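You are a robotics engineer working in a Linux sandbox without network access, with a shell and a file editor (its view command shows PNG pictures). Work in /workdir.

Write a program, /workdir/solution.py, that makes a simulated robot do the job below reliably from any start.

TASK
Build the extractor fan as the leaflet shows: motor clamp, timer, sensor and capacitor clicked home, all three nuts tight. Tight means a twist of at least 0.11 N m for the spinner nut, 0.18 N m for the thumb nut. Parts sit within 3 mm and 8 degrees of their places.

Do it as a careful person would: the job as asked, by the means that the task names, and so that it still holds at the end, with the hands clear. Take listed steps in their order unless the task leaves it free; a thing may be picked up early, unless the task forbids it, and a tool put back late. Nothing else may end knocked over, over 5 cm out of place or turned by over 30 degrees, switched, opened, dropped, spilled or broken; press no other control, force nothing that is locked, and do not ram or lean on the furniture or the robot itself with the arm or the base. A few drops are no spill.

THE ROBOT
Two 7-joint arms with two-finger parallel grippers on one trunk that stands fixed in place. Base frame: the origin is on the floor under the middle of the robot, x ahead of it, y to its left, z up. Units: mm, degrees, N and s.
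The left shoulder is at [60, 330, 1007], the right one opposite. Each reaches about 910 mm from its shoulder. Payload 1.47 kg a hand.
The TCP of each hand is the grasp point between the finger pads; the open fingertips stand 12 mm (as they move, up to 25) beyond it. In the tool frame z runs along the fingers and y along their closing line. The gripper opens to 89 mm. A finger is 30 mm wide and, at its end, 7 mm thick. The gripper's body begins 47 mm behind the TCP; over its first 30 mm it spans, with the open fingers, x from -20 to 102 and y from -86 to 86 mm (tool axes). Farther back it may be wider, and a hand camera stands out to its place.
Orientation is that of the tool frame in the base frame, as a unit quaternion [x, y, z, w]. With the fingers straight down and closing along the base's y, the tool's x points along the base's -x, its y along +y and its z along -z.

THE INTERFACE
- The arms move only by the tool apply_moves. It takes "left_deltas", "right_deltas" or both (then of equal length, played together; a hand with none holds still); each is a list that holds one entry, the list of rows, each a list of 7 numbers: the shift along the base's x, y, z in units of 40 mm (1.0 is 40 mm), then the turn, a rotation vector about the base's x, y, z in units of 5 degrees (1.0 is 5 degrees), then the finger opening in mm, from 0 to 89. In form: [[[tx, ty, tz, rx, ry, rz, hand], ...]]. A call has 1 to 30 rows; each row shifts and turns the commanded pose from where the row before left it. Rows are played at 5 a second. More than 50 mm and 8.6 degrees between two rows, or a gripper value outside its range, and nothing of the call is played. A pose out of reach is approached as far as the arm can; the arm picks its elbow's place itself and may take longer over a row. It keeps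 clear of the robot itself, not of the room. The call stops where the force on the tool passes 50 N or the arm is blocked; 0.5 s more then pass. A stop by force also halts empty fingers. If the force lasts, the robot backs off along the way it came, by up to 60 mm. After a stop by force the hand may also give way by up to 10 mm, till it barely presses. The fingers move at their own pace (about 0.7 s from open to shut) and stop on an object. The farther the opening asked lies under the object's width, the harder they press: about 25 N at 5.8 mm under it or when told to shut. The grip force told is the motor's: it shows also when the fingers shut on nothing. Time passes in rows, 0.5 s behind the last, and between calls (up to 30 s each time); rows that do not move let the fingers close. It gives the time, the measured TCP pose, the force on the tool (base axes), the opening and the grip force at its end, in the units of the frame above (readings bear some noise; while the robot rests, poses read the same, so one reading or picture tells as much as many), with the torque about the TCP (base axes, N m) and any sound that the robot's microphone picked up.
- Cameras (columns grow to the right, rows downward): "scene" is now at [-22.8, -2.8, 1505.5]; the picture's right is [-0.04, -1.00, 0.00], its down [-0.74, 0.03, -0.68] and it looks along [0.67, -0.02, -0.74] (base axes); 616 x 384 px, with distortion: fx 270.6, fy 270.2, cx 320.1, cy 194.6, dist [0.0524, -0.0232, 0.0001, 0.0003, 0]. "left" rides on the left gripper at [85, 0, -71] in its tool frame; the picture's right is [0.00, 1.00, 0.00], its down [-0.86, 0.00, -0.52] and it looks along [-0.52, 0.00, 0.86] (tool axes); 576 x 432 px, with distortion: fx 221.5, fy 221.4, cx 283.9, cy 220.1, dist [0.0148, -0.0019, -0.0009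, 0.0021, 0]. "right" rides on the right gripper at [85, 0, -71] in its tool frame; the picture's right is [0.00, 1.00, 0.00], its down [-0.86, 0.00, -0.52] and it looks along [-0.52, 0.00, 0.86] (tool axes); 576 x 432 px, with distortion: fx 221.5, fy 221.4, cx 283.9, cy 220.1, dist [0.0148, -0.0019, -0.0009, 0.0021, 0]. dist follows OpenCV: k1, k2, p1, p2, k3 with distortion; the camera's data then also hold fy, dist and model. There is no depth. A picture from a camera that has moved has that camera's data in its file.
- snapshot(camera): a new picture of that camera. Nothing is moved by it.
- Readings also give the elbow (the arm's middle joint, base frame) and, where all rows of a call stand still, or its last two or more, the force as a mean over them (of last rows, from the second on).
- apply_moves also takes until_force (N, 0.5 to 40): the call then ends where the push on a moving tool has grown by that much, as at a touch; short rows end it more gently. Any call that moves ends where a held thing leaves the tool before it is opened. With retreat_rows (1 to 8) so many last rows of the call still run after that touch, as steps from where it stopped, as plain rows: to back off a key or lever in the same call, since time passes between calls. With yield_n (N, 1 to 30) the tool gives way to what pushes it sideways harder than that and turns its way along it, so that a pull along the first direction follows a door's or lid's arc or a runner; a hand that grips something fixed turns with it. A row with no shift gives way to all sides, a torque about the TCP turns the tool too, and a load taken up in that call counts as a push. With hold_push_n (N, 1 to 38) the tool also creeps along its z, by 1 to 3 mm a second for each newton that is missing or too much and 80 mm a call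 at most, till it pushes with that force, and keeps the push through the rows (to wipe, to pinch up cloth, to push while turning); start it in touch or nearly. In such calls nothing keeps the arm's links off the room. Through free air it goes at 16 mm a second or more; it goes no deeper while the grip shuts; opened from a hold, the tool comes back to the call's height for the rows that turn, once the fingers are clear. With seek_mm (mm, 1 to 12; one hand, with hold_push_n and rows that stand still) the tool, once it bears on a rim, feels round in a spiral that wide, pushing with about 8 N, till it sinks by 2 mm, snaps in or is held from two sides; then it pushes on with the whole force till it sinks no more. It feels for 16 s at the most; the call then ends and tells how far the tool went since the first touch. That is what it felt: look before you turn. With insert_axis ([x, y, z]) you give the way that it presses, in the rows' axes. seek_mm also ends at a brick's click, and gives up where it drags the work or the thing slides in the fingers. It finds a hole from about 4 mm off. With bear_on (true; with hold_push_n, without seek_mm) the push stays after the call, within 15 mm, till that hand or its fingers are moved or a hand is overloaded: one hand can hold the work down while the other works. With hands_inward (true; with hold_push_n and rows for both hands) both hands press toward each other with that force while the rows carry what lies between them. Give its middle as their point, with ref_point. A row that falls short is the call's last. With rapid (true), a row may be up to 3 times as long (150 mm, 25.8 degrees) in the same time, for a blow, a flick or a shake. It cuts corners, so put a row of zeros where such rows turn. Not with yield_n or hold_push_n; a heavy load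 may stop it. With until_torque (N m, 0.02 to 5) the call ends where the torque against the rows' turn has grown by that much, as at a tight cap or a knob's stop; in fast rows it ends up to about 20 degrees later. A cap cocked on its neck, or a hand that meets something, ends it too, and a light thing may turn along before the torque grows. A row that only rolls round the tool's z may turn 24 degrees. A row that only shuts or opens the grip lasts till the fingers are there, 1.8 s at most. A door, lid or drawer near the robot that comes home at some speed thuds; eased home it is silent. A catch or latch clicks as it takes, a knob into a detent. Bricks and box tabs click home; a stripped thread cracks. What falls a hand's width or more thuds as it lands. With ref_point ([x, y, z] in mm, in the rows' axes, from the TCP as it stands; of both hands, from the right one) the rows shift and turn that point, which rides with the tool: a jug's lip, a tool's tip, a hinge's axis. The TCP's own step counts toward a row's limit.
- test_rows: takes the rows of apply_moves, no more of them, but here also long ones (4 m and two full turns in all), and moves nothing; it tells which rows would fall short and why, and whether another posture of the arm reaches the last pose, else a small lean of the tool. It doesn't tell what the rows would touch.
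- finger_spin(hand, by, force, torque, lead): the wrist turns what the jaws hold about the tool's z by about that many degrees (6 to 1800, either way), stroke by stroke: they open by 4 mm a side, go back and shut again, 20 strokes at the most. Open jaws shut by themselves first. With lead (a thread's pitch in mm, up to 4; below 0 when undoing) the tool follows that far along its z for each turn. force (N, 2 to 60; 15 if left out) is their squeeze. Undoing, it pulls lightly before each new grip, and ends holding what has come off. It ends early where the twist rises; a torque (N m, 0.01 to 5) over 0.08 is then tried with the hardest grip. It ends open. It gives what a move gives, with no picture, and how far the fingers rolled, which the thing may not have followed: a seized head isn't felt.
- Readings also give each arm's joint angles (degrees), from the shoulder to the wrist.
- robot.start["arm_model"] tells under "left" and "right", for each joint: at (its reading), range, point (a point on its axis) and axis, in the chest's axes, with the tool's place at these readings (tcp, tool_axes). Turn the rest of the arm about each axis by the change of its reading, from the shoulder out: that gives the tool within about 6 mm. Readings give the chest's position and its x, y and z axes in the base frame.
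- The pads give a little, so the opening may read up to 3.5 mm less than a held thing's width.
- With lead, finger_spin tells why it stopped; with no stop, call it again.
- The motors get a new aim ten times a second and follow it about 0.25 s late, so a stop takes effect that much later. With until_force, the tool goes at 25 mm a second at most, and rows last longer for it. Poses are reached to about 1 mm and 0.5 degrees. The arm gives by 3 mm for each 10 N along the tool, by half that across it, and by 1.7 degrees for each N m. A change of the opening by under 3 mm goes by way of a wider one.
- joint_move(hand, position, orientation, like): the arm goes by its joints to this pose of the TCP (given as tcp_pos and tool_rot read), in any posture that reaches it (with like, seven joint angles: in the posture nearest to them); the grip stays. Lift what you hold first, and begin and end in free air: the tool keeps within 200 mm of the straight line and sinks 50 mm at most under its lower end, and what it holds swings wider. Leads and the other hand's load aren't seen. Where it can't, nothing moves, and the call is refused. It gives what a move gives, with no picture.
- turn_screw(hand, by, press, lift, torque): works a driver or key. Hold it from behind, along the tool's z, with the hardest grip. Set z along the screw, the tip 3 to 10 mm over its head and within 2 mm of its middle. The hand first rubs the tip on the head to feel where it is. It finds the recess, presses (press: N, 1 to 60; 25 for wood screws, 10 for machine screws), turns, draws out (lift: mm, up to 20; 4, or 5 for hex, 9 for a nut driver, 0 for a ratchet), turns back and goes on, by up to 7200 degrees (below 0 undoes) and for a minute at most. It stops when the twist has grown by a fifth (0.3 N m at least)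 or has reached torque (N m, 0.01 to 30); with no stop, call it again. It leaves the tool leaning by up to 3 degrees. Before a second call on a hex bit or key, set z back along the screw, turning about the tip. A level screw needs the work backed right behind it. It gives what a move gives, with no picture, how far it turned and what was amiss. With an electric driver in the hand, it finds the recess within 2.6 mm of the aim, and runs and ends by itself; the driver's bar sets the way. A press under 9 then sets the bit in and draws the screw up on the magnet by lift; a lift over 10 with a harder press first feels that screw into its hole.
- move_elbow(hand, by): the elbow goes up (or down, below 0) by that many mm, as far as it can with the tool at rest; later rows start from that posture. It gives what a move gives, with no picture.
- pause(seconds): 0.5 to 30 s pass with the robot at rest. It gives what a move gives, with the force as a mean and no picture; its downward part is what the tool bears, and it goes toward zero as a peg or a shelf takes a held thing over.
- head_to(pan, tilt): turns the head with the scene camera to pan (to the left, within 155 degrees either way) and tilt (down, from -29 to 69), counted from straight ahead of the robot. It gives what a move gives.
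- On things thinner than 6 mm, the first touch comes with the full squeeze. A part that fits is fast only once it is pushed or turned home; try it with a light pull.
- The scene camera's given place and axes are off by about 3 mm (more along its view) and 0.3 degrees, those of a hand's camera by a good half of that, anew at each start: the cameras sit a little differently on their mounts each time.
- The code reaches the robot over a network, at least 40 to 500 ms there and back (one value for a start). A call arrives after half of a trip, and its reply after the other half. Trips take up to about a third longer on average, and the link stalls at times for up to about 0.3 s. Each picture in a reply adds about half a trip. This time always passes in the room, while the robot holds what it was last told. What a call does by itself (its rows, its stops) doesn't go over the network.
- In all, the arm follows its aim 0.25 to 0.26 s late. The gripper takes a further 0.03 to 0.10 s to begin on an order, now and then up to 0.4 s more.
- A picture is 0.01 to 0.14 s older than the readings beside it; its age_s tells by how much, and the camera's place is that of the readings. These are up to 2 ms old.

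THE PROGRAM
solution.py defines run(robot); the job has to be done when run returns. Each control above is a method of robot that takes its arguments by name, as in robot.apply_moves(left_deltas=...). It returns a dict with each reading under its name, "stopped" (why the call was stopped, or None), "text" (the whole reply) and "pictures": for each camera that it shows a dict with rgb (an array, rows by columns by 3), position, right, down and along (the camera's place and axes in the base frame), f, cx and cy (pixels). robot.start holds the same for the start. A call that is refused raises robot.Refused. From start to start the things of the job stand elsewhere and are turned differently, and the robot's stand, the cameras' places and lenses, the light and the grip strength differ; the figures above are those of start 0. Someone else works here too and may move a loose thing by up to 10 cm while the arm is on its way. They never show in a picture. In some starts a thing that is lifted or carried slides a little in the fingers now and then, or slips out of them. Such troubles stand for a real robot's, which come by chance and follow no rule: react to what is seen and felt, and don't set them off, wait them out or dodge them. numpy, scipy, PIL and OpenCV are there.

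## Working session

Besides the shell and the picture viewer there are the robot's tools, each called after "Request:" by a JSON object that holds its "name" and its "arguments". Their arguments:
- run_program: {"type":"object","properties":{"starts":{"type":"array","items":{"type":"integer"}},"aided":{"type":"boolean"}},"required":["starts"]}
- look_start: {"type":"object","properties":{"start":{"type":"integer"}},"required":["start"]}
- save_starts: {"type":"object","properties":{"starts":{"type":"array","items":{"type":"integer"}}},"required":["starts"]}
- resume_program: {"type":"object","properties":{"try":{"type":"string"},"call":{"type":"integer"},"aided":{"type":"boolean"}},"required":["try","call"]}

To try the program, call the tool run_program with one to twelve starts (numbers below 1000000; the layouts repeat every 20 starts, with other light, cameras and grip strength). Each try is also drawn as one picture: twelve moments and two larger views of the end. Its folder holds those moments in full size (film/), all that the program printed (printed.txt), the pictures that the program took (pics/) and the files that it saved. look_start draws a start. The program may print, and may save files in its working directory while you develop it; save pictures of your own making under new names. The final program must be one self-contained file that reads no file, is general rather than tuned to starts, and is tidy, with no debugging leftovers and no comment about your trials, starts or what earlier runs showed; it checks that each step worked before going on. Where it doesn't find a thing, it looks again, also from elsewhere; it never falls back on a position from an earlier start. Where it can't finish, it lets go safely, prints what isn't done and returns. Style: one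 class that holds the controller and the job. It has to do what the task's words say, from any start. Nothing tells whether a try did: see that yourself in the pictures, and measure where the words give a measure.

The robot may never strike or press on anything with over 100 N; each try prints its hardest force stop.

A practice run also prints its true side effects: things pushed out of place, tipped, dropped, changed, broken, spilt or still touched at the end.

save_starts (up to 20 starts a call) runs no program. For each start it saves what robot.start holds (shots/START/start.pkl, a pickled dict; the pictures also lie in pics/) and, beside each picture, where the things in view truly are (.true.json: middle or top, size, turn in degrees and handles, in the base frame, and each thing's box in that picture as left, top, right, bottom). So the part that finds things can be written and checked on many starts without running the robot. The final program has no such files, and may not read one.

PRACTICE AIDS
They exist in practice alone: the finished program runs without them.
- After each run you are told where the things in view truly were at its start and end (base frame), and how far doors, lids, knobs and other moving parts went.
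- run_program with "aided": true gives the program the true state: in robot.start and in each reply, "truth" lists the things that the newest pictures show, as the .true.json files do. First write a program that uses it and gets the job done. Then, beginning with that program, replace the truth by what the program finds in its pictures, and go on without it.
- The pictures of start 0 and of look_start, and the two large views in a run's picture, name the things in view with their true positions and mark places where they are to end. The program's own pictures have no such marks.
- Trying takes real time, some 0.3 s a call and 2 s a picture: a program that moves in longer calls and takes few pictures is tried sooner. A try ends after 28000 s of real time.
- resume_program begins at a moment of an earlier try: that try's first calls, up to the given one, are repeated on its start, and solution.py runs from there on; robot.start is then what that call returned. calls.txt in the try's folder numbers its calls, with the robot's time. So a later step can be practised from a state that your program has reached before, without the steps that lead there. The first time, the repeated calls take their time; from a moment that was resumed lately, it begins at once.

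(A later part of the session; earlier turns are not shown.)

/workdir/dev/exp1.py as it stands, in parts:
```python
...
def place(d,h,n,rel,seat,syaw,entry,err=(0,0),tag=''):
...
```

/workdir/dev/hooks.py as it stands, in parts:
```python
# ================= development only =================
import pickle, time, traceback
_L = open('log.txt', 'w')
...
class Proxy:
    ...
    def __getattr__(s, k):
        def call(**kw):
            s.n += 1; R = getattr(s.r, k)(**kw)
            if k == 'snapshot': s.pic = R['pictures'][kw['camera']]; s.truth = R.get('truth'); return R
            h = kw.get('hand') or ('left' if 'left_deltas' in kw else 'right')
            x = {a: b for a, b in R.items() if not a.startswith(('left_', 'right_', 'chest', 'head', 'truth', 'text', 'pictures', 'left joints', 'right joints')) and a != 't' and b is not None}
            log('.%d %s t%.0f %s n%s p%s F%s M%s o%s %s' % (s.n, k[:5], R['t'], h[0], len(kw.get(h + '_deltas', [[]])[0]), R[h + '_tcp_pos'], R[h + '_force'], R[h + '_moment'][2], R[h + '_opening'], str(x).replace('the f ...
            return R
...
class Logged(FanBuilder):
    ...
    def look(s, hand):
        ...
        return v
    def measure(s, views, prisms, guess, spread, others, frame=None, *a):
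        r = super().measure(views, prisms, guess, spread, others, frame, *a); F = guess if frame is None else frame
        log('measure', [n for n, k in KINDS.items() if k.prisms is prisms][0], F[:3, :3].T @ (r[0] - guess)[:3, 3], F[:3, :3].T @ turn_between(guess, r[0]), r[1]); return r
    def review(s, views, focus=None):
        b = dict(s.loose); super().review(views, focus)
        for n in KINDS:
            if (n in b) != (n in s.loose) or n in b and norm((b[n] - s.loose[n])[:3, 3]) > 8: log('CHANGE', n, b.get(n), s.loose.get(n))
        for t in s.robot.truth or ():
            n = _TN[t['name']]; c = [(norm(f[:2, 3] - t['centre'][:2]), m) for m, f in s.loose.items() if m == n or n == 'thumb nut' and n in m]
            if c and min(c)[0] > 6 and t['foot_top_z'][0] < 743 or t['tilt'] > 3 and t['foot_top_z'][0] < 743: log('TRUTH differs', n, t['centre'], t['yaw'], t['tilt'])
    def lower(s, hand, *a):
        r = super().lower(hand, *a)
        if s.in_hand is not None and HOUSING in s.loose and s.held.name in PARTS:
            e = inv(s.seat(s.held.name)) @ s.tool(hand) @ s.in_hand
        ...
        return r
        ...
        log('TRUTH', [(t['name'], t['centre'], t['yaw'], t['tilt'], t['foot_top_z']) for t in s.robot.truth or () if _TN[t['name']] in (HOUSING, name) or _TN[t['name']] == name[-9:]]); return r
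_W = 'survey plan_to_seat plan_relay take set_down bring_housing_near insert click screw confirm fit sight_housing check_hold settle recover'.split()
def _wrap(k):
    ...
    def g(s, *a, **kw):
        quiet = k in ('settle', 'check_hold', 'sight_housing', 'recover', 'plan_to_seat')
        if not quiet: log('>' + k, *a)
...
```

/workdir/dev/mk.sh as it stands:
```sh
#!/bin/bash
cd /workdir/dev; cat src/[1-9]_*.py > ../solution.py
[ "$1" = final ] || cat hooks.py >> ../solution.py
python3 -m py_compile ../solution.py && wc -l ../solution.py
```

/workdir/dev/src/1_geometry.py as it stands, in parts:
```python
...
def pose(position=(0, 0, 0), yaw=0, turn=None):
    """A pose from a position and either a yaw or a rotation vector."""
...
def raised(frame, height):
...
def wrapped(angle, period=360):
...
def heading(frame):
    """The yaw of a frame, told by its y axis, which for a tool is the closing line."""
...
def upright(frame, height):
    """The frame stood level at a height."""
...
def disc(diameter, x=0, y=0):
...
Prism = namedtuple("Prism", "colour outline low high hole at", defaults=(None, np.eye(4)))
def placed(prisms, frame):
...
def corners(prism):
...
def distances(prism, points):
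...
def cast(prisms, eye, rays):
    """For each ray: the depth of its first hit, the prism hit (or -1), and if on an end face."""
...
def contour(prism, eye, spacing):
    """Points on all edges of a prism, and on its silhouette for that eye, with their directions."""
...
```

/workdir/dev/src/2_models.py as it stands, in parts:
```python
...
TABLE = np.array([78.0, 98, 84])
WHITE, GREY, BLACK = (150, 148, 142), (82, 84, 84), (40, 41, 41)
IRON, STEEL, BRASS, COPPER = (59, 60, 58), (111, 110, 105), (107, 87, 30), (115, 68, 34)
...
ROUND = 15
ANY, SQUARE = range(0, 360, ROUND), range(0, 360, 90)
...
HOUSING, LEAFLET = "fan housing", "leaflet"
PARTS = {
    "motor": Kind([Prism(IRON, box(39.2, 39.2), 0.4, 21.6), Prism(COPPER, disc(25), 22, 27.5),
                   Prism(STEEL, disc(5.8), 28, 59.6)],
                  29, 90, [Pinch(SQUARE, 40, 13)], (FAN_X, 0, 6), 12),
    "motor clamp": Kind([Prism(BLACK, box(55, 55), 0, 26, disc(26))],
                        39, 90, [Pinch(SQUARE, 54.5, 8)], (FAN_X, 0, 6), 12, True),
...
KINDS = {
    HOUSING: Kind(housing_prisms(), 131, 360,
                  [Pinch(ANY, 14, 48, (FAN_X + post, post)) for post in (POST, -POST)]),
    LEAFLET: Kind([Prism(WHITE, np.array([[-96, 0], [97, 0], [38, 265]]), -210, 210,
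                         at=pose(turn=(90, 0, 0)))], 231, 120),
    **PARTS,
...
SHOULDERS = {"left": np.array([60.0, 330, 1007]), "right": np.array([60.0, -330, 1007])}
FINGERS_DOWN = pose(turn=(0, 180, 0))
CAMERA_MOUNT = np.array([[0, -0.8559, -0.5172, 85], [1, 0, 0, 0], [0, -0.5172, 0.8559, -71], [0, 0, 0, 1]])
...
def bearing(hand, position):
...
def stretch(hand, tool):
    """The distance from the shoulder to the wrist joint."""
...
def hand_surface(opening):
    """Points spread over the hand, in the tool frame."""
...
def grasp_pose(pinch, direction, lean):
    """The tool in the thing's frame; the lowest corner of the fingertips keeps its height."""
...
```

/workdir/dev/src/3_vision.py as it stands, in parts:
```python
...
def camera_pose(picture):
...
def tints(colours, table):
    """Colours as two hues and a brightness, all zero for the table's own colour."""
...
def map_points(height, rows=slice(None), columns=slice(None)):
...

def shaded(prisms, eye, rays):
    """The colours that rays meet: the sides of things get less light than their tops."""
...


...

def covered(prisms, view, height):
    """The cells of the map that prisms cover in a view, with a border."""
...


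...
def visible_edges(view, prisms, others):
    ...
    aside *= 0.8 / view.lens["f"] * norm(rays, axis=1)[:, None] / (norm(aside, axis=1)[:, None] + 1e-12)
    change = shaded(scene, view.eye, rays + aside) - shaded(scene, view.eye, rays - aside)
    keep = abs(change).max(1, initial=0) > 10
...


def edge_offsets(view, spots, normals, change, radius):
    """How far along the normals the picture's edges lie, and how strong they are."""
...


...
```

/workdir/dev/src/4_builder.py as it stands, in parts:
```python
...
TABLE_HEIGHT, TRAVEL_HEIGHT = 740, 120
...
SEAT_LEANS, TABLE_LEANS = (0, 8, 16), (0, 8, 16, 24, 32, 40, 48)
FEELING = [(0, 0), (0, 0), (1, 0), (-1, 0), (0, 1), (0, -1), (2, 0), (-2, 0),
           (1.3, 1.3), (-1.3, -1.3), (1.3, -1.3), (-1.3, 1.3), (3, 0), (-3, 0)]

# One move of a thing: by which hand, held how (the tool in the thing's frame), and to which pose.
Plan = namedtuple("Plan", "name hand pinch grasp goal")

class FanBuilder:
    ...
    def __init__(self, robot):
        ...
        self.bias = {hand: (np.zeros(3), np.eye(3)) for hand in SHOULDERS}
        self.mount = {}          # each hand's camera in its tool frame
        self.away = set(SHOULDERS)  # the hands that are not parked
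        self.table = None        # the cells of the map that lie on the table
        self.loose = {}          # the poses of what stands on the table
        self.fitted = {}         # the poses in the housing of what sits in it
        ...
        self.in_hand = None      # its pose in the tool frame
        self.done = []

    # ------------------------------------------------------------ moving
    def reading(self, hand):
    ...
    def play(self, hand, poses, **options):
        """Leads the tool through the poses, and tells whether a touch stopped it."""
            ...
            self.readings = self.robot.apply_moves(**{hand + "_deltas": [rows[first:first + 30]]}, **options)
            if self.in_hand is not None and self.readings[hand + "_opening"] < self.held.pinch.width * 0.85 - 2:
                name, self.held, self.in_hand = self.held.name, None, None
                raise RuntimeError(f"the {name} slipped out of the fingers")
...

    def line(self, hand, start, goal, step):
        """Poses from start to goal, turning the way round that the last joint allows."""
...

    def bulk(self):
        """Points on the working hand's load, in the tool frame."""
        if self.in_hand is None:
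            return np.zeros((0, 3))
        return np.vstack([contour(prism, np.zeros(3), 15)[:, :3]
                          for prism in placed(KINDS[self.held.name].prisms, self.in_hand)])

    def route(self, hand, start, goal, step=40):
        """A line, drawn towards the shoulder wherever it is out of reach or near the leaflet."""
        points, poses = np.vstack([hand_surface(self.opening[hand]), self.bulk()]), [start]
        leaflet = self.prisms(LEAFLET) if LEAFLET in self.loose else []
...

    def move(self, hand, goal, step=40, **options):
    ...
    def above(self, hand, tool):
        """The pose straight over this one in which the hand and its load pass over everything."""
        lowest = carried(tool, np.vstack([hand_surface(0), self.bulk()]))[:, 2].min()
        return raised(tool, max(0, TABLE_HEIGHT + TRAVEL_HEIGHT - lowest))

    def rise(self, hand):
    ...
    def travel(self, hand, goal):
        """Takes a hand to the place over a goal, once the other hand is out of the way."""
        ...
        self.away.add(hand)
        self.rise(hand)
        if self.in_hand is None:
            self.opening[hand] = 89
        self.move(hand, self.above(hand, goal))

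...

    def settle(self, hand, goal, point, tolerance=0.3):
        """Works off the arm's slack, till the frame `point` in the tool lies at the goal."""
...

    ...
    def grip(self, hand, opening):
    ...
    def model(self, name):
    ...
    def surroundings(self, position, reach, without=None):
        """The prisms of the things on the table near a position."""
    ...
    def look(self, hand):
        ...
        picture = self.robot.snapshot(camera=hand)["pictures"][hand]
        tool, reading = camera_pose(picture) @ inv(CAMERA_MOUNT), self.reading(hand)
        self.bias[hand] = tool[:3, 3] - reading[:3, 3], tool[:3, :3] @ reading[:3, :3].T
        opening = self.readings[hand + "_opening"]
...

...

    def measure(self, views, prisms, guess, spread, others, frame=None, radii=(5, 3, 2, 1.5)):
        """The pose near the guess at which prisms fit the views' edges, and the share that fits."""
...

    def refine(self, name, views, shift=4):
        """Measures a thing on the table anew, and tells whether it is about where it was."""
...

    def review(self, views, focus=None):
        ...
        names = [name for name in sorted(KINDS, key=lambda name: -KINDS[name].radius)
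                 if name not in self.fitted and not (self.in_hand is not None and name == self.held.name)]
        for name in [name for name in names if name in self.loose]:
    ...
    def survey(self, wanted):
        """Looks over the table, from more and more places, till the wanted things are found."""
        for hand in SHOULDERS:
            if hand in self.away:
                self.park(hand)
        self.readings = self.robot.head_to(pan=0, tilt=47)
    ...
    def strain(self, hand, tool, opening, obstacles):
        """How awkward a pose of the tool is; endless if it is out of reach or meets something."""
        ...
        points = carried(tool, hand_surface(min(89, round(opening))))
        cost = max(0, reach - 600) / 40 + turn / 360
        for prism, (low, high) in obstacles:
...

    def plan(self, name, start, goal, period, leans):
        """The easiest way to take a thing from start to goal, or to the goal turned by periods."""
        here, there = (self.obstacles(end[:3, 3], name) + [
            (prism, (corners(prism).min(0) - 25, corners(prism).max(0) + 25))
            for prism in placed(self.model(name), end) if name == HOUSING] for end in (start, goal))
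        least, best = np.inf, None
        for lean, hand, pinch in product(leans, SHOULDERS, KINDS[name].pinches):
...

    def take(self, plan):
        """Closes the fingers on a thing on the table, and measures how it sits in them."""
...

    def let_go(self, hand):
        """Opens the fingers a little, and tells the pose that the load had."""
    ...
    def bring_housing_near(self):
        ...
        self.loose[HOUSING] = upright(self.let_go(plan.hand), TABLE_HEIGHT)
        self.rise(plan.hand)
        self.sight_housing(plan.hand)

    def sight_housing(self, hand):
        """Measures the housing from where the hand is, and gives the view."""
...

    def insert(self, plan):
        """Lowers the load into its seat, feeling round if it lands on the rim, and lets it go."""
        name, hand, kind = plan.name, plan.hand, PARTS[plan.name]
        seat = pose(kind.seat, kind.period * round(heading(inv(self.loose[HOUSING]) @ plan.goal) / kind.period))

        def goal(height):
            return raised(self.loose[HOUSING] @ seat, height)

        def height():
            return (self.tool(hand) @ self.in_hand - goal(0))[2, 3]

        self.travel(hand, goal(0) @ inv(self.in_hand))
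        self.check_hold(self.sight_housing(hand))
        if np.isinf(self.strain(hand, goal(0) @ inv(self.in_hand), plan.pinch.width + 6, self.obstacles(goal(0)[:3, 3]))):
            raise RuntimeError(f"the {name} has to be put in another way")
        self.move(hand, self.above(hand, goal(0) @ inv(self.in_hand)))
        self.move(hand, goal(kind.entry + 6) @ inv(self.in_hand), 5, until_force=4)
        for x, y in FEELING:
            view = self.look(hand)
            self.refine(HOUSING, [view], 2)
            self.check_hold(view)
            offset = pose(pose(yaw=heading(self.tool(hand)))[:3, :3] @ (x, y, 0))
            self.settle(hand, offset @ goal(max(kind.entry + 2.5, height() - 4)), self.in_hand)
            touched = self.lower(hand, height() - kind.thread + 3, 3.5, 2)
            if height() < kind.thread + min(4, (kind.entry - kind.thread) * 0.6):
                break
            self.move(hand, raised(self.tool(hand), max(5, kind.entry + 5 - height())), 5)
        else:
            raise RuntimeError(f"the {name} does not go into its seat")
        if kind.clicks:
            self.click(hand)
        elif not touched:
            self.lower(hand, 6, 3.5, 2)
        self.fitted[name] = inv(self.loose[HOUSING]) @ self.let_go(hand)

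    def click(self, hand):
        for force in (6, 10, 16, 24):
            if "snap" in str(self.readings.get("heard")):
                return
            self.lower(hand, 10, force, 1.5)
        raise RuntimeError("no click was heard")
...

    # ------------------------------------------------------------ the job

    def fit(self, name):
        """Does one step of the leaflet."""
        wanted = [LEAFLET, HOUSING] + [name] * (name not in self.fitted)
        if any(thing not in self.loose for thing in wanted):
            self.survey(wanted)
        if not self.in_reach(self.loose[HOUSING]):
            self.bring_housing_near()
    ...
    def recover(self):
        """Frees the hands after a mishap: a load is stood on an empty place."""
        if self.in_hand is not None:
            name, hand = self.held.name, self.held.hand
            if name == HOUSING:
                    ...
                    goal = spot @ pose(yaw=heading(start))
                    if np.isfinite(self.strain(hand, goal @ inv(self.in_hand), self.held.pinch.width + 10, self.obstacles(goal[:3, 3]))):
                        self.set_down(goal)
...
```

```bash
cd /workdir/dev; python3 - <<'E'
def sub(s,a,b,new):
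    i=s.index(a); j=s.index(b,i); return s[:i]+new+s[j:]
s=open('src/3_vision.py').read()
s=sub(s,"def shaded","def covered",'''def surfaces(prisms, eye, rays):
    """The colours that rays meet, and the light on them: sides get less than tops."""
    _, index, on_end = cast(prisms, eye, rays)
    colours = np.array([prism.colour for prism in prisms] + [TABLE])[index]
    return colours, np.where((index >= 0) & ~on_end, 0.7, 1)[:, None]


def drawn(prisms, eye, height, window):
    """The tints that prisms would give in a window of the map, and which cells they cover."""
    points = map_points(height, *window)
    colours = np.multiply(*surfaces(prisms, eye, points.reshape(-1, 3) - eye)).reshape(points.shape)
    return tints(cv2.GaussianBlur(colours, (0, 0), 0.7), TABLE), (colours != TABLE).any(2)


''')
s=sub(s,"    change = shaded(","def edge_offsets",'''    ahead, behind = (surfaces(scene, view.eye, rays + way * aside) for way in (1, -1))
    change = np.multiply(*ahead) - np.multiply(*behind)
    # Creases count only on the matt white plastic; on the glossy parts highlights shift them.
    keep = (abs(change) > 10).any(1) & ((ahead[0] != behind[0]).any(1) | (ahead[0] == WHITE).all(1))
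    return np.c_[lines, aside][keep], change[keep]


''')
open('src/3_vision.py','w').write(s)
s=open('src/2_models.py').read()
s=s.replace("Prism(COPPER, disc(25), 22, 27.5)","Prism(COPPER, disc(24.5), 22, 27.5)")
open('src/2_models.py','w').write(s)

s=open('src/4_builder.py').read()
s=sub(s,"FEELING =","\n# One move",'''FEELING = [(0, 0), (0, 0), (1.2, 0), (-1.2, 0), (0, 1.2), (0, -1.2), (2.4, 0), (-2.4, 0)]
''')
s=s.replace('''        self.mount = {}          # each hand's camera in its tool frame
        self.away = set(SHOULDERS)  # the hands that are not parked
''','''        self.mount = {}          # each hand's camera in its tool frame
        self.level = {}          # what is to be added to the heights that this camera tells
        self.away = set(SHOULDERS)  # the hands that are not parked
''').replace('''        self.done = []
''','''        self.clicked = False
        self.done = []
''')
s=s.replace('''            if self.in_hand is not None and self.readings[hand + "_opening"] < self.held.pinch.width * 0.85 - 2:
''','''            self.clicked |= "snap" in str(self.readings.get("heard"))
            if self.held and self.readings[self.held.hand + "_opening"] < self.held.pinch.width * 0.85 - 2:
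''')
s=sub(s,"    def bulk","    def route",'''    def holds(self, hand):
        return self.held is not None and self.held.hand == hand

    def bulk(self, hand):
        """Points on a hand and its load, in the tool frame."""
        load = placed(KINDS[self.held.name].prisms, self.in_hand) if self.holds(hand) else []
        return np.vstack([hand_surface(self.opening[hand])] + [contour(prism, np.zeros(3), 15)[:, :3] for prism in load])

''')
s=s.replace("np.vstack([hand_surface(self.opening[hand]), self.bulk()]), [start]","self.bulk(hand), [start]")
s=s.replace("np.vstack([hand_surface(0), self.bulk()])","np.vstack([hand_surface(0), self.bulk(hand)])")
s=s.replace('''        if self.in_hand is None:
            self.opening[hand] = 89''','''        if not self.holds(hand):
            self.opening[hand] = 89''')
s=sub(s,"    def settle","    def lower",'''    def settle(self, hand, goal, point):
        """Comes down in steps that work off the arm's slack, till `point` in the tool is over the goal."""
        for step, height in enumerate((4, 2.5, 1, 0)):
            tool = self.tool(hand)
            shift = (raised(goal, height) - tool @ point)[:3, 3]
            if step and norm(shift[:2]) < 0.6:
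                return
            aim = pose(shift) @ tool if step else raised(goal, height) @ inv(point)
            self.play(hand, self.line(hand, tool, aim, 15) + [aim])

''')
s=s.replace('''        if self.in_hand is None:
            return []
        return placed(KINDS[self.held.name].prisms, self.tool(self.held.hand) @ self.in_hand)''','''        if self.held is None:
            return []
        return placed(KINDS[self.held.name].prisms, self.tool(self.held.hand) @ self.in_hand)''')
s=s.replace('''        tool, reading = camera_pose(picture) @ inv(CAMERA_MOUNT), self.reading(hand)
''','''        tool, reading = raised(camera_pose(picture), self.level.get(hand, 0)) @ inv(CAMERA_MOUNT), self.reading(hand)
''')
s=s.replace("frame=None, radii=(5, 3, 2, 1.5))","frame=None, radii=(8, 5, 3, 2, 1.5))")
s=sub(s,"    def refine","    def review",'''    def refine(self, name, views, shift=4, lift=0):
        """Measures a thing on the table anew, and tells whether it is about where it was."""
        kind, guess = KINDS[name], self.loose[name]
        others = self.surroundings(guess[:3, 3], kind.radius + 60, name) + self.load()
        others += self.prisms(name)[len(kind.prisms):]
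        spread = (shift, shift, lift, 0, 0, 0 if kind.period == ROUND else 60 * shift / kind.radius)
        found, agreement = self.measure(views, kind.prisms, guess, spread, others)
        if agreement > 0.4:
            self.loose[name] = found
        return agreement > 0.4

''')
s=s.replace("not (self.in_hand is not None and name == self.held.name)]","not (self.held and name == self.held.name)]")
s=s.replace('''        """Looks over the table, from more and more places, till the wanted things are found."""
''','''        """Looks over the table, from more and more places, till the wanted things are found."""
        if all(name in self.loose for name in wanted):
            return
''')
s=sub(s,"        cost = max(0, reach - 600)","    def plan(",'''        gap = 12
        for prism, low, high in obstacles:
            near = points[((points > low) & (points < high)).all(1)]
            if len(near):
                gap = min(gap, distances(prism, near).min() - (10 if high[2] > TABLE_HEIGHT + 200 else 0))
        return np.inf if gap < 2 else max(0, reach - 600) / 40 + turn / 360 + (12 - gap) ** 2 / 100

    def obstacles(self, place, name=None):
        """The prisms near a place, with boxes round them; of a thing to be held there, only the housing counts."""
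        prisms = self.surroundings(place[:3, 3], 300, name) + placed(self.model(name) if name == HOUSING else [], place)
        return [(prism, corners(prism).min(0) - 25, corners(prism).max(0) + 25) for prism in prisms]

''')
s=sub(s,"        here, there = (self.obstacles(","        least, best = np.inf, None",'''        here, there = self.obstacles(start, name), self.obstacles(goal, name)
''')
s=sub(s,"    def take(self","    def let_go",'''    def hover(self, hand, place, point, lift=0):
        """Brings `point` in the tool over a place in the housing, measures the housing, and gives the view."""
        for _ in range(4):
            self.survey([HOUSING])
            goal = self.loose[HOUSING] @ place
            self.travel(hand, goal @ inv(point))
            view = self.look(hand)
            self.review([view], HOUSING)
            if HOUSING in self.loose and not self.refine(HOUSING, [view], lift=lift):
                del self.loose[HOUSING]
            if HOUSING in self.loose and norm((self.loose[HOUSING] @ place - goal)[:2, 3]) < 8:
                return view
            if HOUSING in self.loose:
                self.loose[HOUSING] = upright(self.loose[HOUSING], TABLE_HEIGHT)
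        raise RuntimeError("the housing could not be measured")

    def find_level(self, hand):
        """Learns from the size at which the housing shows how high a hand's camera truly is."""
        housing = self.loose[HOUSING]
        self.hover(hand, pose(yaw=bearing(hand, housing[:3, 3]) + 180 - heading(housing)), FINGERS_DOWN, 3)
        self.level[hand] = TABLE_HEIGHT - self.loose[HOUSING][2, 3]
        self.loose[HOUSING] = upright(self.loose[HOUSING], TABLE_HEIGHT)

    def take(self, plan):
        """Closes the fingers on a thing on the table, and measures how it sits in them."""
        name, hand, kind = plan.name, plan.hand, KINDS[plan.name]
        before = self.loose[name]
        if hand not in self.level:
            self.find_level(hand)
        self.travel(hand, before @ plan.grasp)
        view = self.look(hand)
        self.review([view], name)
        if name not in self.loose or norm((self.loose[name] - before)[:2, 3]) > 20:
            raise RuntimeError(f"the {name} is not where it was")
        if not self.refine(name, [view]):
            del self.loose[name]
            raise RuntimeError(f"the {name} could not be measured")
        turn = wrapped(heading(self.loose[name]) - heading(before), kind.period) * (kind.period != ROUND)
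        self.loose[name] = pose(self.loose[name][:3, 3], heading(before) + turn)
        goal = self.loose[name] @ plan.grasp
        if np.isinf(self.strain(hand, goal, plan.pinch.width + 14, self.obstacles(self.loose[name], name))):
            raise RuntimeError(f"the {name} has to be taken another way")
        self.opening[hand] = min(89, round(plan.pinch.width + 18))
        clear = max(corners(prism)[:, 2].max() for prism in kind.prisms) - plan.pinch.height + 12
        self.move(hand, raised(goal, clear), 25)
        self.move(hand, goal, 5, until_force=5)
        if self.tool(hand)[2, 3] > goal[2, 3] + 3:
            raise RuntimeError(f"the fingers met something over the {name}")
        if abs(self.grip(hand, 0) - plan.pinch.width) > 3:
            self.grip(hand, plan.pinch.width + 18)
            raise RuntimeError(f"the fingers did not close on the {name}")
        view, tool = self.look(hand), self.tool(hand)
        guess, frame = self.loose.pop(name), upright(tool, TABLE_HEIGHT)
        centred = upright(tool @ inv(plan.grasp), TABLE_HEIGHT)
        guess = pose(frame[:3, 1] * (frame[:3, 1] @ (centred - guess)[:3, 3])) @ guess
        if plan.pinch.directions != ANY:
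            guess = pose(guess[:3, 3], heading(centred))
        spin = 3 if plan.pinch.directions == ANY and kind.period != ROUND else 0
        found, _ = self.measure([view], kind.prisms, guess, (1.5, 0.15, 0, 0, 0, spin),
                                self.surroundings(guess[:3, 3], 100), pose(guess[:3, 3], heading(tool)), (3, 2, 1.5))
        self.held, self.in_hand = plan, inv(tool) @ found

    def check_hold(self, view):
        """Measures how far the load has slid along the fingers."""
        tool = self.tool(self.held.hand)
        found, agreement = self.measure([view], KINDS[self.held.name].prisms, tool @ self.in_hand, (0, 0, 3, 0, 0, 0),
                                        self.surroundings(tool[:3, 3], 200), radii=(12, 8, 5, 3, 2, 1.5))
        if agreement > 0.3 and norm((found - tool @ self.in_hand)[:3, 3]) > 1.2:
            self.in_hand = inv(tool) @ found

''')
s=s.replace('''        self.rise(plan.hand)
        self.sight_housing(plan.hand)
''','''        self.hover(plan.hand, inv(self.loose[HOUSING]) @ self.tool(plan.hand), np.eye(4))
''')
s=sub(s,"    def sight_housing","    # ------------------------------------------------------------ the job",'''    def insert(self, plan):
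        """Lowers the load into its seat, feeling round if it lands on the rim, and lets it go."""
        name, hand, kind = plan.name, plan.hand, PARTS[plan.name]
        seat = pose(kind.seat, kind.period * round(heading(inv(self.loose[HOUSING]) @ plan.goal) / kind.period))

        def goal(height):
            return raised(self.loose[HOUSING] @ seat, height)

        def height():
            return (self.tool(hand) @ self.in_hand - goal(0))[2, 3]

        def home():
            return self.clicked if kind.clicks else height() < kind.thread + 1.5

        self.check_hold(self.hover(hand, seat, self.in_hand))
        if np.isinf(self.strain(hand, goal(0) @ inv(self.in_hand), plan.pinch.width + 6, self.obstacles(goal(0)))):
            raise RuntimeError(f"the {name} has to be put in another way")
        self.move(hand, self.above(hand, goal(0) @ inv(self.in_hand)))
        self.move(hand, goal(kind.entry + 10) @ inv(self.in_hand), 5, until_force=4)
        self.clicked = False
        for x, y in FEELING:
            view = self.look(hand)
            self.refine(HOUSING, [view], 2)
            self.check_hold(view)
            offset = pose(pose(yaw=heading(self.tool(hand)))[:3, :3] @ (x, y, 0))
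            self.settle(hand, offset @ goal(max(kind.entry + 2.5, height() - 8)), self.in_hand)
            self.lower(hand, height() - kind.thread + 3, 3.5, 2)
            for force in (8, 14, 22) if kind.clicks else (6, 10):
                if not home() and height() < kind.entry - 1.5:
                    self.lower(hand, height() - kind.thread + 1 + 0.4 * force, force, 1.5)
            if home():
                self.let_go(hand)
                self.fitted[name] = raised(seat, kind.thread)
                return
            self.move(hand, raised(self.tool(hand), max(5, kind.entry + 9 - height())), 5)
        raise RuntimeError(f"the {name} does not go into its seat")

    def screw(self, name):
        """Turns a nut down its thread till it is tight."""
        kind, seat = PARTS[name], self.seat(name)
        hand = min(SHOULDERS, key=lambda hand: stretch(hand, seat @ grasp_pose(kind.pinches[0], 0, 0)))
        grasp = grasp_pose(kind.pinches[0], bearing(hand, seat[:3, 3]) + 180 - heading(seat), 0)

        def goal(height):
            return raised(self.seat(name), height) @ grasp

        if hand not in self.level:
            self.find_level(hand)
        self.hover(hand, pose(kind.seat), inv(grasp))
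        height = self.fitted[name][2, 3] - kind.seat[2]
        self.opening[hand] = round(kind.pinches[0].width + 14)
        self.move(hand, goal(height + 22), 15)
        self.refine(HOUSING, [self.look(hand)], 2)
        self.move(hand, goal(height + 6), 5, until_force=5)
        self.settle(hand, goal(height - 3), np.eye(4))
        for _ in range(6):
            self.readings = self.robot.finger_spin(hand=hand, by=1000, force=15, torque=kind.torque, lead=1.0)
            height = max(0, self.tool(hand)[2, 3] - goal(0)[2, 3])
            self.fitted[name] = pose(np.add(kind.seat, (0, 0, height)))
            if self.readings["stopped"]:
                break
            self.move(hand, goal(height), 5)
        if "torque asked for" not in str(self.readings["stopped"]) or height > 2.5:
            raise RuntimeError(f"the {name} did not come tight")
        self.fitted[name] = pose(kind.seat)

    def confirm(self, name, hand):
        """Looks from above whether a part sits in its seat."""
        view, kind = self.hover(hand, inv(self.loose[HOUSING]) @ self.tool(hand), np.eye(4)), PARTS[name]
        guess = self.loose[HOUSING] @ self.fitted.pop(name)
        found, agreement = self.measure([view], kind.prisms, guess, (1, 1, 0.5, 0, 0, 3 * (kind.period != ROUND)),
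                                        self.surroundings(guess[:3, 3], 100))
        self.fitted[name] = inv(self.loose[HOUSING]) @ guess
        return inv(guess) @ found, agreement

''')
s=s.replace('''        wanted = [LEAFLET, HOUSING] + [name] * (name not in self.fitted)
        if any(thing not in self.loose for thing in wanted):
            self.survey(wanted)
''','''        self.survey([LEAFLET, HOUSING] + [name] * (name not in self.fitted))
''')
s=s.replace('''        if self.in_hand is not None:
            name, hand = self.held.name, self.held.hand''','''        if self.held:
            name, hand = self.held.name, self.held.hand''').replace('''                self.rise(hand)
                start = upright''','''                self.rise(hand)
                self.survey([HOUSING])
                start = upright''').replace("self.obstacles(goal[:3, 3]))","self.obstacles(goal))")
open('src/4_builder.py','w').write(s)
s=open('hooks.py').read()
s=s.replace("fit sight_housing check_hold","fit hover find_level check_hold").replace("'sight_housing', 'recover'","'hover', 'survey', 'recover'")
s=s.replace("def measure(s, views, prisms, guess, spread, others, frame=None, *a):\n        r = super().measure(views, prisms, guess, spread, others, frame, *a)","def measure(s, views, prisms, guess, spread, others, frame=None, *a, **kw):\n        r = super().measure(views, prisms, guess, spread, others, frame, *a, **kw)")
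s=s.replace("str(x).replace('the force on the tool changed by as much as was asked','TOUCH')[:260]","re.sub(r'stopped in row (\\d+) \\((\\w+) hand\\): the force on the tool changed b[^\"\\']*.?[^\"]*\"', r'TOUCH \\1', str(x))[:260]").replace("import pickle, time, traceback","import pickle, time, traceback, re")
s+='''
class Stop(BaseException): pass
_fails = [0]
_fit = Logged.fit
def _fit2(s, name):
    try: return _fit(s, name)
    except RuntimeError:
        _fails[0] += 1
        if _fails[0] >= MAXFAIL: raise ValueError('too many failures')
        raise
Logged.fit = _fit2
MAXFAIL = 4
'''
open('hooks.py','w').write(s)
E
grep -n "TOUCH" hooks.py | cut -c1-400; grep -m1 "stopped in row" ../runs/011_start41/log.txt; grep -n "def screw" -A16 src/4_builder.py | tail -5; ./mk.sh; cat tplan.py
```

```text
28:            log('.%d %s t%.0f %s n%s p%s F%s M%s o%s %s' % (s.n, k[:5], R['t'], h[0], len(kw.get(h + '_deltas', [[]])[0]), R[h + '_tcp_pos'], R[h + '_force'], R[h + '_moment'][2], R[h + '_opening'], re.sub(r'stopped in row (\d+) \((\w+) hand\): the force on the tool changed b[^"\']*.?[^"]*"', r'TOUCH \1', str(x))[:260] if x else ''))
  .39 apply t94 r n8 p[610.2, -150.8, 784.6] F[0.2, 0.2, -2.3] M0.04 o39.9 {'stopped': "stopped in row 8 (right hand): the force on the tool changed by as much as was asked; the commanded pose now lies on the row's line, as far along as the tool got", 'stopped in row 8 (right hand)': "the force on the tool changed by as much as was asked; the commanded pose now lies on the row's line, as far along as the tool got"}
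530-        height = self.fitted[name][2, 3] - kind.seat[2]
531-        self.opening[hand] = round(kind.pinches[0].width + 14)
532-        self.move(hand, goal(height + 22), 15)
533-        self.refine(HOUSING, [self.look(hand)], 2)
534-        self.move(hand, goal(height + 6), 5, until_force=5)
1294 ../solution.py
import sys,glob,pickle,time; sys.path.insert(0,'/workdir/dev')
for f in sorted(glob.glob('/workdir/dev/src/[1234]_*.py')): exec(open(f).read())
from layouts import truth
TN={'fan housing':HOUSING,'fan motor':'motor','motor clamp':'motor clamp','timer module':'timer','humidity sensor':'sensor','capacitor':'capacitor','impeller':'impeller','spinner nut':'spinner nut','duct ring':'duct ring','fan grille':'grille','thumb nut':'first thumb nut','fan leaflet':LEAFLET}
LF={0:(1013,-185,-88),1:(937,-156,-78),3:(949,-96,-86),4:(928,-107,-99),5:(943,-198,-95),8:(993,-54,-100),10:(971,-168,-88),11:(944,-176,-99),13:(927,-56,-89),15:(909,-84,-85),17:(914,-21,-92),19:(988,-86,-95),2:(937,-5,-98)}
def lean(p): return int(round(np.degrees(np.arccos(np.clip(-p.grasp[2,2],-1,1)))))
class Sim(FanBuilder):
    def take(s,p): s.log.append(f"{p.name[:1]+p.name[-3:]}:{p.hand[0]}{lean(p)}"); del s.loose[p.name]
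    def relay(s,p): s.take(p); s.loose[p.name]=p.goal; s.log[-1]+='>(%d,%d)'%tuple(p.goal[:2,3]); s.n+=1
    def insert(s,p): s.fitted[p.name]=inv(s.loose[HOUSING])@p.goal
    def confirm(s,*a): pass
    def screw(s,n): pass
    def bring_housing_near(s):
        goal,sweep=s.plan_slide()
        for n in s.in_the_way(sweep): s.relay(s.plan_relay(n,sweep,False))
        p=s.plan(HOUSING,s.loose[HOUSING],goal,360,TABLE_LEANS); s.log.append('SLIDE %s%d %s'%(p.hand[0],lean(p),(goal-s.loose[HOUSING])[:2,3].round())); s.loose[HOUSING]=goal
for st in map(int,sys.argv[1:]):
    b=Sim(SimpleNamespace(start={})); b.log=[]; b.n=0; t0=time.time()
    for t in truth(st):
        n=TN[t['name']]; n='second thumb nut' if n in b.loose else n
        b.loose[n]=pose((*t['centre'][:2],740),t['yaw'])
    x,y,a=LF.get(st,(940,-100,-90)); b.loose[LEAFLET]=pose((x,y,740),a+90)
    x0=min(f[0,3]-KINDS[n].radius*.8 for n,f in b.loose.items())-20
    P=map_points(740); b.table=(P[...,0]>x0)&(P[...,1]>-750)&(P[...,1]<600)
    try:
        for n in PARTS: b.fit(n); b.done.append(n)
    except RuntimeError as e: b.log.append('FAIL '+str(e))
    print(st,'%.0fs'%(time.time()-t0),b.n,' '.join(b.log),flush=True)
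```

```bash
cd /workdir/dev; python3 - <<'E'
s=open('src/4_builder.py').read()
s=s.replace('''        self.move(hand, goal(height + 6), 5, until_force=5)
        self.settle(hand, goal(height - 3), np.eye(4))
''','''        self.move(hand, goal(height + 9), 5, until_force=5)
        self.settle(hand, goal(height + 2), np.eye(4))
        self.lower(hand, self.tool(hand)[2, 3] - goal(height)[2, 3], 5)
''')
open('src/4_builder.py','w').write(s)
s=open('hooks.py').read()
i=s.index("re.sub(r'stopped"); j=s.index("[:260]",i)
s=s[:i]+"re.sub(r'stopped in row (\\d+) \\(\\w+ hand\\): the force on the tool changed by as much[^\"]*', r'TOUCH \\1', str(x))"+s[j:]
s=s.replace("'left joints', 'right joints'))","'left joints', 'right joints', 'stopped in'))")
open('hooks.py','w').write(s)
s=open('tplan.py').read()
s=s.replace("    def confirm","    def survey(s,w): pass\n    def confirm")
open('tplan.py','w').write(s)
E
./mk.sh; (python3 tplan.py 0 1 2 3 4 5 6 7 8 9 & python3 tplan.py 10 11 12 13 14 15 16 17 18 19; wait) 2>&1 | sort -n
```

```text
1295 ../solution.py
0 3s 0 mtor:r0 mamp:r16 tmer:r0 ssor:r0 ctor:r16 iler:l16 snut:l16 ding:l16 glle:r16 fnut:r8 snut:r0
1 3s 0 mtor:r0 mamp:r0 tmer:r8 ssor:r0 ctor:r0 iler:r0 snut:r0 ding:r0 glle:r0 fnut:r0 snut:r0
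2 3s 0 mtor:l0 mamp:r0 tmer:r0 ssor:r8 ctor:r0 iler:l0 snut:l0 ding:l0 glle:r0 fnut:r16 snut:r0
3 4s 1 mtor:r0 mamp:l16 tmer:r32>(650,-540) tmer:r0 ssor:r0 ctor:r16 iler:l16 snut:r0 ding:l16 glle:r0 fnut:r8 snut:r0
4 10s 2 tmer:r0>(530,-120) SLIDE r0 [-72.  24.] mtor:l0 mamp:l0 tmer:r0 ssor:l0 ctor:r0 iler:l0 snut:l24>(510,-140) snut:l0 ding:l0 glle:r0 fnut:r8 snut:r16
5 3s 1 SLIDE r0 [-16.   0.] mtor:r0 mamp:r8 tmer:r32>(690,-480) tmer:r8 ssor:r0 ctor:r0 iler:l16 snut:l16 ding:l0 glle:r0 fnut:r0 snut:r16
6 3s 0 SLIDE r0 [-8.  0.] mtor:l8 mamp:r0 tmer:r8 ssor:r0 ctor:r0 iler:l8 snut:r0 ding:r0 glle:r0 fnut:r0 snut:r0
7 6s 1 SLIDE r0 [-32.   0.] mtor:r0 mamp:r0 tmer:r0 ssor:r0 ctor:r0 iler:r0 snut:r0 ding:l0>(570,60) ding:r0 glle:r0 fnut:r8 snut:r8
8 4s 1 mtor:l0 mamp:l0 tmer:r24>(530,120) tmer:l0 ssor:r16 ctor:r8 iler:l0 snut:l0 ding:l0 glle:r8 fnut:r0 snut:r0
9 3s 0 mtor:r16 mamp:l16 tmer:r0 ssor:r0 ctor:r0 iler:r0 snut:r0 ding:l16 glle:r8 fnut:r0 snut:r0
10 7s 2 SLIDE l0 [-16. -16.] mtor:l32>(530,60) mtor:r0 mamp:l8 tmer:r0 ssor:r0 ctor:r0 iler:l8 snut:l8 ding:l40>(550,120) ding:r0 glle:r8 fnut:r8 snut:r0
11 5s 1 mtor:r0 mamp:r0 tmer:r0 ssor:r0 ctor:r0 iler:r16 snut:r0 ding:l16 glle:r0 fnut:r0 snut:r32>(690,-460) snut:r0
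12 3s 0 mtor:r0 mamp:r16 tmer:r0 ssor:r0 ctor:r0 iler:r16 snut:r0 ding:l16 glle:r16 fnut:r0 snut:r8
13 4s 0 mtor:l16 mamp:r0 tmer:r0 ssor:r16 ctor:r0 iler:r0 snut:l0 ding:l0 glle:r0 fnut:r0 snut:r0
14 5s 0 mtor:l16 mamp:r0 tmer:r0 ssor:r0 ctor:r0 iler:r0 snut:r0 ding:l0 glle:r0 fnut:r0 snut:l8
15 4s 0 mtor:r0 mamp:l8 tmer:r0 ssor:r16 ctor:r8 iler:r0 snut:l16 ding:l0 glle:r0 fnut:r0 snut:r8
16 4s 0 mtor:r0 mamp:r0 tmer:r0 ssor:r0 ctor:r0 iler:r8 snut:r8 ding:l16 glle:r0 fnut:r0 snut:r8
17 4s 0 mtor:r0 mamp:r0 tmer:r16 ssor:r0 ctor:r0 iler:r0 snut:l8 ding:l0 glle:r0 fnut:r0 snut:r0
18 3s 0 mtor:l0 mamp:l0 tmer:r0 ssor:r8 ctor:r0 iler:l0 snut:r16 ding:l0 glle:r0 fnut:r0 snut:r8
19 4s 0 SLIDE r0 [-40.   0.] mtor:r8 mamp:r0 tmer:r0 ssor:r0 ctor:r0 iler:l8 snut:l8 ding:l0 glle:r0 fnut:r8 snut:r0
```

Request:
{"name": "run_program", "arguments": {"starts": [40,41,42,44], "aided": true}}

```text
start 40: the program ran to its end; ended at 519 s after 210 calls; force stops 0; side effects: none; picture: runs/012_start40/film.png
truly, at the start (base frame, mm): fan housing middle [685.0, -146.0, 787.0], turned -92.0 degrees; fan motor middle [564.0, 22.0, 770.0], turned 174.0 degrees; impeller middle [749.0, 49.0, 751.0], turned 121.0 degrees; duct ring middle [731.0, 285.0, 775.0], turned -156.0 degrees; fan grille middle [811.0, -381.0, 751.0], turned 92.0 degrees; motor clamp middle [602.0, 184.0, 753.0], turned 175.0 degrees; timer module middle [644.0, -434.0, 758.0], turned 10.0 degrees; humidity sensor middle [539.0, -197.0, 758.0], turned 43.0 degrees; capacitor middle [779.0, -529.0, 760.0], turned 155.0 degrees; spinner nut middle [730.0, 139.0, 748.0], turned 78.0 degrees; thumb nut middle [594.0, -308.0, 748.0], turned -153.0 degrees; thumb nut middle [694.0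, -335.0, 748.0], turned 65.0 degrees
truly, at the end (base frame, mm): fan housing middle [685.0, -146.0, 787.0], turned -91.0 degrees; impeller middle [685.0, -112.0, 785.0], turned 90.0 degrees; duct ring middle [731.0, 285.0, 775.0], turned -156.0 degrees; fan grille middle [811.0, -381.0, 751.0], turned 92.0 degrees; motor clamp middle [686.0, -112.0, 759.0], turned 89.0 degrees; timer module middle [729.0, -221.0, 764.0], turned -91.0 degrees; humidity sensor middle [637.0, -219.0, 764.0], turned 88.0 degrees; capacitor middle [683.0, -220.0, 766.0], turned -178.0 degrees; spinner nut middle [686.0, -112.0, 804.0], turned 56.0 degrees; thumb nut middle [594.0, -308.0, 748.0], turned -153.0 degrees; thumb nut middle [694.0, -335.0, 748.0], turned 65.0 degrees
motor: the motor slipped out of the fingers
spinner nut: the spinner nut did not come tight
duct ring: the duct ring could not be measured
Traceback (most recent call last):
  File "solution.py", line 1289, in _fit2
    try: return _fit(s, name)
                ~~~~^^^^^^^^^
  File "solution.py", line 1270, in g
    try: r = f(s, *a, **kw)
             ~^^^^^^^^^^^^^
  File "solution.py", line 1156, in fit
    self.take(plan)
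    ~~~~~~~~~^^^^^^
  File "solution.py", line 1270, in g
    try: r = f(s, *a, **kw)
             ~^^^^^^^^^^^^^
  File "solution.py", line 984, in take
    raise RuntimeError(f"the {name} could not be measured")
RuntimeError: the duct ring could not be measured

During handling of the above exception, another exception occurred:

Traceback (most recent call last):
  File "solution.py", line 1281, in run
    try: b.build()
         ~~~~~~~^^
  File "solution.py", line 1187, in build
    self.fit(name)
    ~~~~~~~~^^^^^^
  File "solution.py", line 1292, in _fit2
    if _fails[0] >= MAXFAIL: raise ValueError('too many failures')
                             ^^^^^^^^^^^^^^^^^^^^^^^^^^^^^^^^^^^^^
ValueError: too many failures

start 41: the program ran to its end; ended at 565 s after 207 calls; force stops 0; side effects: none; picture: runs/012_start41/film.png
truly, at the start (base frame, mm): fan housing middle [652.0, -156.0, 787.0], turned -4.0 degrees; fan motor middle [486.0, -101.0, 770.0], turned -99.0 degrees; impeller middle [501.0, 12.0, 751.0], turned 79.0 degrees; duct ring middle [551.0, 192.0, 775.0], turned 145.0 degrees; fan grille middle [689.0, -429.0, 751.0], turned -37.0 degrees; motor clamp middle [631.0, 57.0, 753.0], turned 130.0 degrees; timer module middle [442.0, -488.0, 758.0], turned 95.0 degrees; humidity sensor middle [560.0, -639.0, 758.0], turned 61.0 degrees; capacitor middle [460.0, -356.0, 760.0], turned 175.0 degrees; spinner nut middle [442.0, 114.0, 748.0], turned 8.0 degrees; thumb nut middle [521.0, -344.0, 748.0], turned -130.0 degrees; thumb nut middle [496.0, -610.0, 748.0], turned -84.0 degrees
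truly, at the end (base frame, mm): fan housing middle [648.0, -156.0, 787.0], turned -4.0 degrees; impeller middle [614.0, -153.0, 785.0], turned 57.0 degrees; duct ring middle [551.0, 192.0, 775.0], turned 145.0 degrees; motor clamp middle [614.0, -153.0, 760.0], turned 87.0 degrees; timer module middle [725.0, -115.0, 764.0], turned 177.0 degrees; humidity sensor middle [719.0, -206.0, 764.0], turned 176.0 degrees; capacitor middle [722.0, -160.0, 766.0], turned -115.0 degrees; spinner nut middle [614.0, -153.0, 804.0], turned -81.0 degrees; thumb nut middle [496.0, -610.0, 748.0], turned -84.0 degrees
sensor: the sensor slipped out of the fingers
spinner nut: the spinner nut did not come tight
duct ring: the duct ring could not be measured
Traceback (most recent call last):
  File "solution.py", line 1289, in _fit2
    try: return _fit(s, name)
                ~~~~^^^^^^^^^
  File "solution.py", line 1270, in g
    try: r = f(s, *a, **kw)
             ~^^^^^^^^^^^^^
  File "solution.py", line 1156, in fit
    self.take(plan)
    ~~~~~~~~~^^^^^^
  File "solution.py", line 1270, in g
    try: r = f(s, *a, **kw)
             ~^^^^^^^^^^^^^
  File "solution.py", line 984, in take
    raise RuntimeError(f"the {name} could not be measured")
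RuntimeError: the duct ring could not be measured

During handling of the above exception, another exception occurred:

Traceback (most recent call last):
  File "solution.py", line 1281, in run
    try: b.build()
         ~~~~~~~^^
  File "solution.py", line 1187, in build
    self.fit(name)
    ~~~~~~~~^^^^^^
  File "solution.py", line 1292, in _fit2
    if _fails[0] >= MAXFAIL: raise ValueError('too many failures')
                             ^^^^^^^^^^^^^^^^^^^^^^^^^^^^^^^^^^^^^
ValueError: too many failures

start 42: the program ran to its end; ended at 154 s after 69 calls; force stops 0; side effects: extractor motor is still touched; picture: runs/012_start42/film.png
truly, at the start (base frame, mm): fan housing middle [597.0, -96.0, 787.0], turned -82.0 degrees; fan motor middle [466.0, 268.0, 770.0], turned 4.0 degrees; impeller middle [677.0, 109.0, 751.0], turned -101.0 degrees; duct ring middle [704.0, 316.0, 775.0], turned -166.0 degrees; fan grille middle [747.0, -359.0, 751.0], turned 88.0 degrees; motor clamp middle [509.0, 88.0, 753.0], turned -68.0 degrees; timer module middle [546.0, -345.0, 758.0], turned -72.0 degrees; humidity sensor middle [714.0, -583.0, 758.0], turned -154.0 degrees; capacitor middle [634.0, -500.0, 760.0], turned 55.0 degrees; spinner nut middle [564.0, 221.0, 748.0], turned -133.0 degrees; thumb nut middle [776.0, -155.0, 748.0], turned 93.0 degrees; thumb nut middle [516.0, -405.0, 748.0], turned -29.0 degrees
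truly, at the end (base frame, mm): fan housing middle [597.0, -96.0, 787.0], turned -82.0 degrees; fan motor middle [592.0, -61.0, 890.0], turned 8.0 degrees; impeller middle [677.0, 109.0, 751.0], turned -101.0 degrees; duct ring middle [704.0, 316.0, 775.0], turned -166.0 degrees; fan grille middle [747.0, -359.0, 751.0], turned 88.0 degrees; motor clamp middle [509.0, 88.0, 753.0], turned -68.0 degrees; timer module middle [546.0, -345.0, 758.0], turned -72.0 degrees; spinner nut middle [564.0, 221.0, 748.0], turned -133.0 degrees; thumb nut middle [776.0, -155.0, 748.0], turned 93.0 degrees; thumb nut middle [516.0, -405.0, 748.0], turned -29.0 degrees; fan leaflet middle [937.0, -5.0, 873.0], turned -98.0 degrees
motor: the motor has to be put in another way
motor: the motor has to be put in another way
motor: the motor has to be put in another way
Traceback (most recent call last):
  File "solution.py", line 1289, in _fit2
    try: return _fit(s, name)
                ~~~~^^^^^^^^^
  File "solution.py", line 1270, in g
    try: r = f(s, *a, **kw)
             ~^^^^^^^^^^^^^
  File "solution.py", line 1157, in fit
    self.insert(plan)
    ~~~~~~~~~~~^^^^^^
  File "solution.py", line 1270, in g
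    try: r = f(s, *a, **kw)
             ~^^^^^^^^^^^^^
  File "solution.py", line 1079, in insert
    raise RuntimeError(f"the {name} has to be put in another way")
RuntimeError: the motor has to be put in another way

During handling of the above exception, another exception occurred:

Traceback (most recent call last):
  File "solution.py", line 1281, in run
    try: b.build()
         ~~~~~~~^^
  File "solution.py", line 1187, in build
    self.fit(name)
    ~~~~~~~~^^^^^^
  File "solution.py", line 1292, in _fit2
    if _fails[0] >= MAXFAIL: raise ValueError('too many failures')
                             ^^^^^^^^^^^^^^^^^^^^^^^^^^^^^^^^^^^^^
ValueError: too many failures

start 44: the program ran to its end; ended at 1179 s after 396 calls; force stops 0; side effects: none; picture: runs/012_start44/film.png
truly, at the start (base frame, mm): fan housing middle [657.0, -18.0, 787.0], turned 165.0 degrees; fan motor middle [584.0, 127.0, 770.0], turned -92.0 degrees; impeller middle [694.0, 194.0, 751.0], turned 64.0 degrees; duct ring middle [599.0, 420.0, 775.0], turned -173.0 degrees; fan grille middle [671.0, -247.0, 751.0], turned -67.0 degrees; motor clamp middle [533.0, 248.0, 753.0], turned -110.0 degrees; timer module middle [459.0, 43.0, 758.0], turned 56.0 degrees; humidity sensor middle [468.0, -73.0, 758.0], turned -133.0 degrees; capacitor middle [483.0, -182.0, 760.0], turned -166.0 degrees; spinner nut middle [849.0, 251.0, 748.0], turned 133.0 degrees; thumb nut middle [521.0, -319.0, 748.0], turned 109.0 degrees; thumb nut middle [521.0, -236.0, 748.0], turned 180.0 degrees
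truly, at the end (base frame, mm): fan housing middle [570.0, 10.0, 787.0], turned 149.0 degrees; impeller middle [599.0, -8.0, 785.0], turned 31.0 degrees; duct ring middle [599.0, -8.0, 781.0], turned 141.0 degrees; fan grille middle [599.0, -7.0, 827.0], turned -31.0 degrees; motor clamp middle [599.0, -7.0, 759.0], turned -121.0 degrees; timer module middle [483.0, 8.0, 764.0], turned 149.0 degrees; humidity sensor middle [529.0, 87.0, 764.0], turned -30.0 degrees; capacitor middle [506.0, 48.0, 766.0], turned -136.0 degrees; spinner nut middle [599.0, -7.0, 804.0], turned 69.0 degrees; thumb nut middle [529.0, -25.0, 829.0], turned 119.0 degrees; thumb nut middle [669.0, 10.0, 829.0], turned 163.0 degrees; fan leaflet middle [928.0, -107.0, 873.0], turned -99.0 degrees
timer: the timer is not where it was
timer: the timer is not where it was
spinner nut: the spinner nut did not come tight
Traceback (most recent call last):
  File "solution.py", line 1289, in _fit2
    try: return _fit(s, name)
                ~~~~^^^^^^^^^
  File "solution.py", line 1270, in g
    try: r = f(s, *a, **kw)
             ~^^^^^^^^^^^^^
  File "solution.py", line 1160, in fit
    self.screw(name)
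    ~~~~~~~~~~^^^^^^
  File "solution.py", line 1270, in g
    try: r = f(s, *a, **kw)
             ~^^^^^^^^^^^^^
  File "solution.py", line 1127, in screw
    raise RuntimeError(f"the {name} did not come tight")
RuntimeError: the second thumb nut did not come tight

During handling of the above exception, another exception occurred:

Traceback (most recent call last):
  File "solution.py", line 1281, in run
    try: b.build()
         ~~~~~~~^^
  File "solution.py", line 1187, in build
    self.fit(name)
    ~~~~~~~~^^^^^^
  File "solution.py", line 1292, in _fit2
    if _fails[0] >= MAXFAIL: raise ValueError('too many failures')
                             ^^^^^^^^^^^^^^^^^^^^^^^^^^^^^^^^^^^^^
ValueError: too many failures
```

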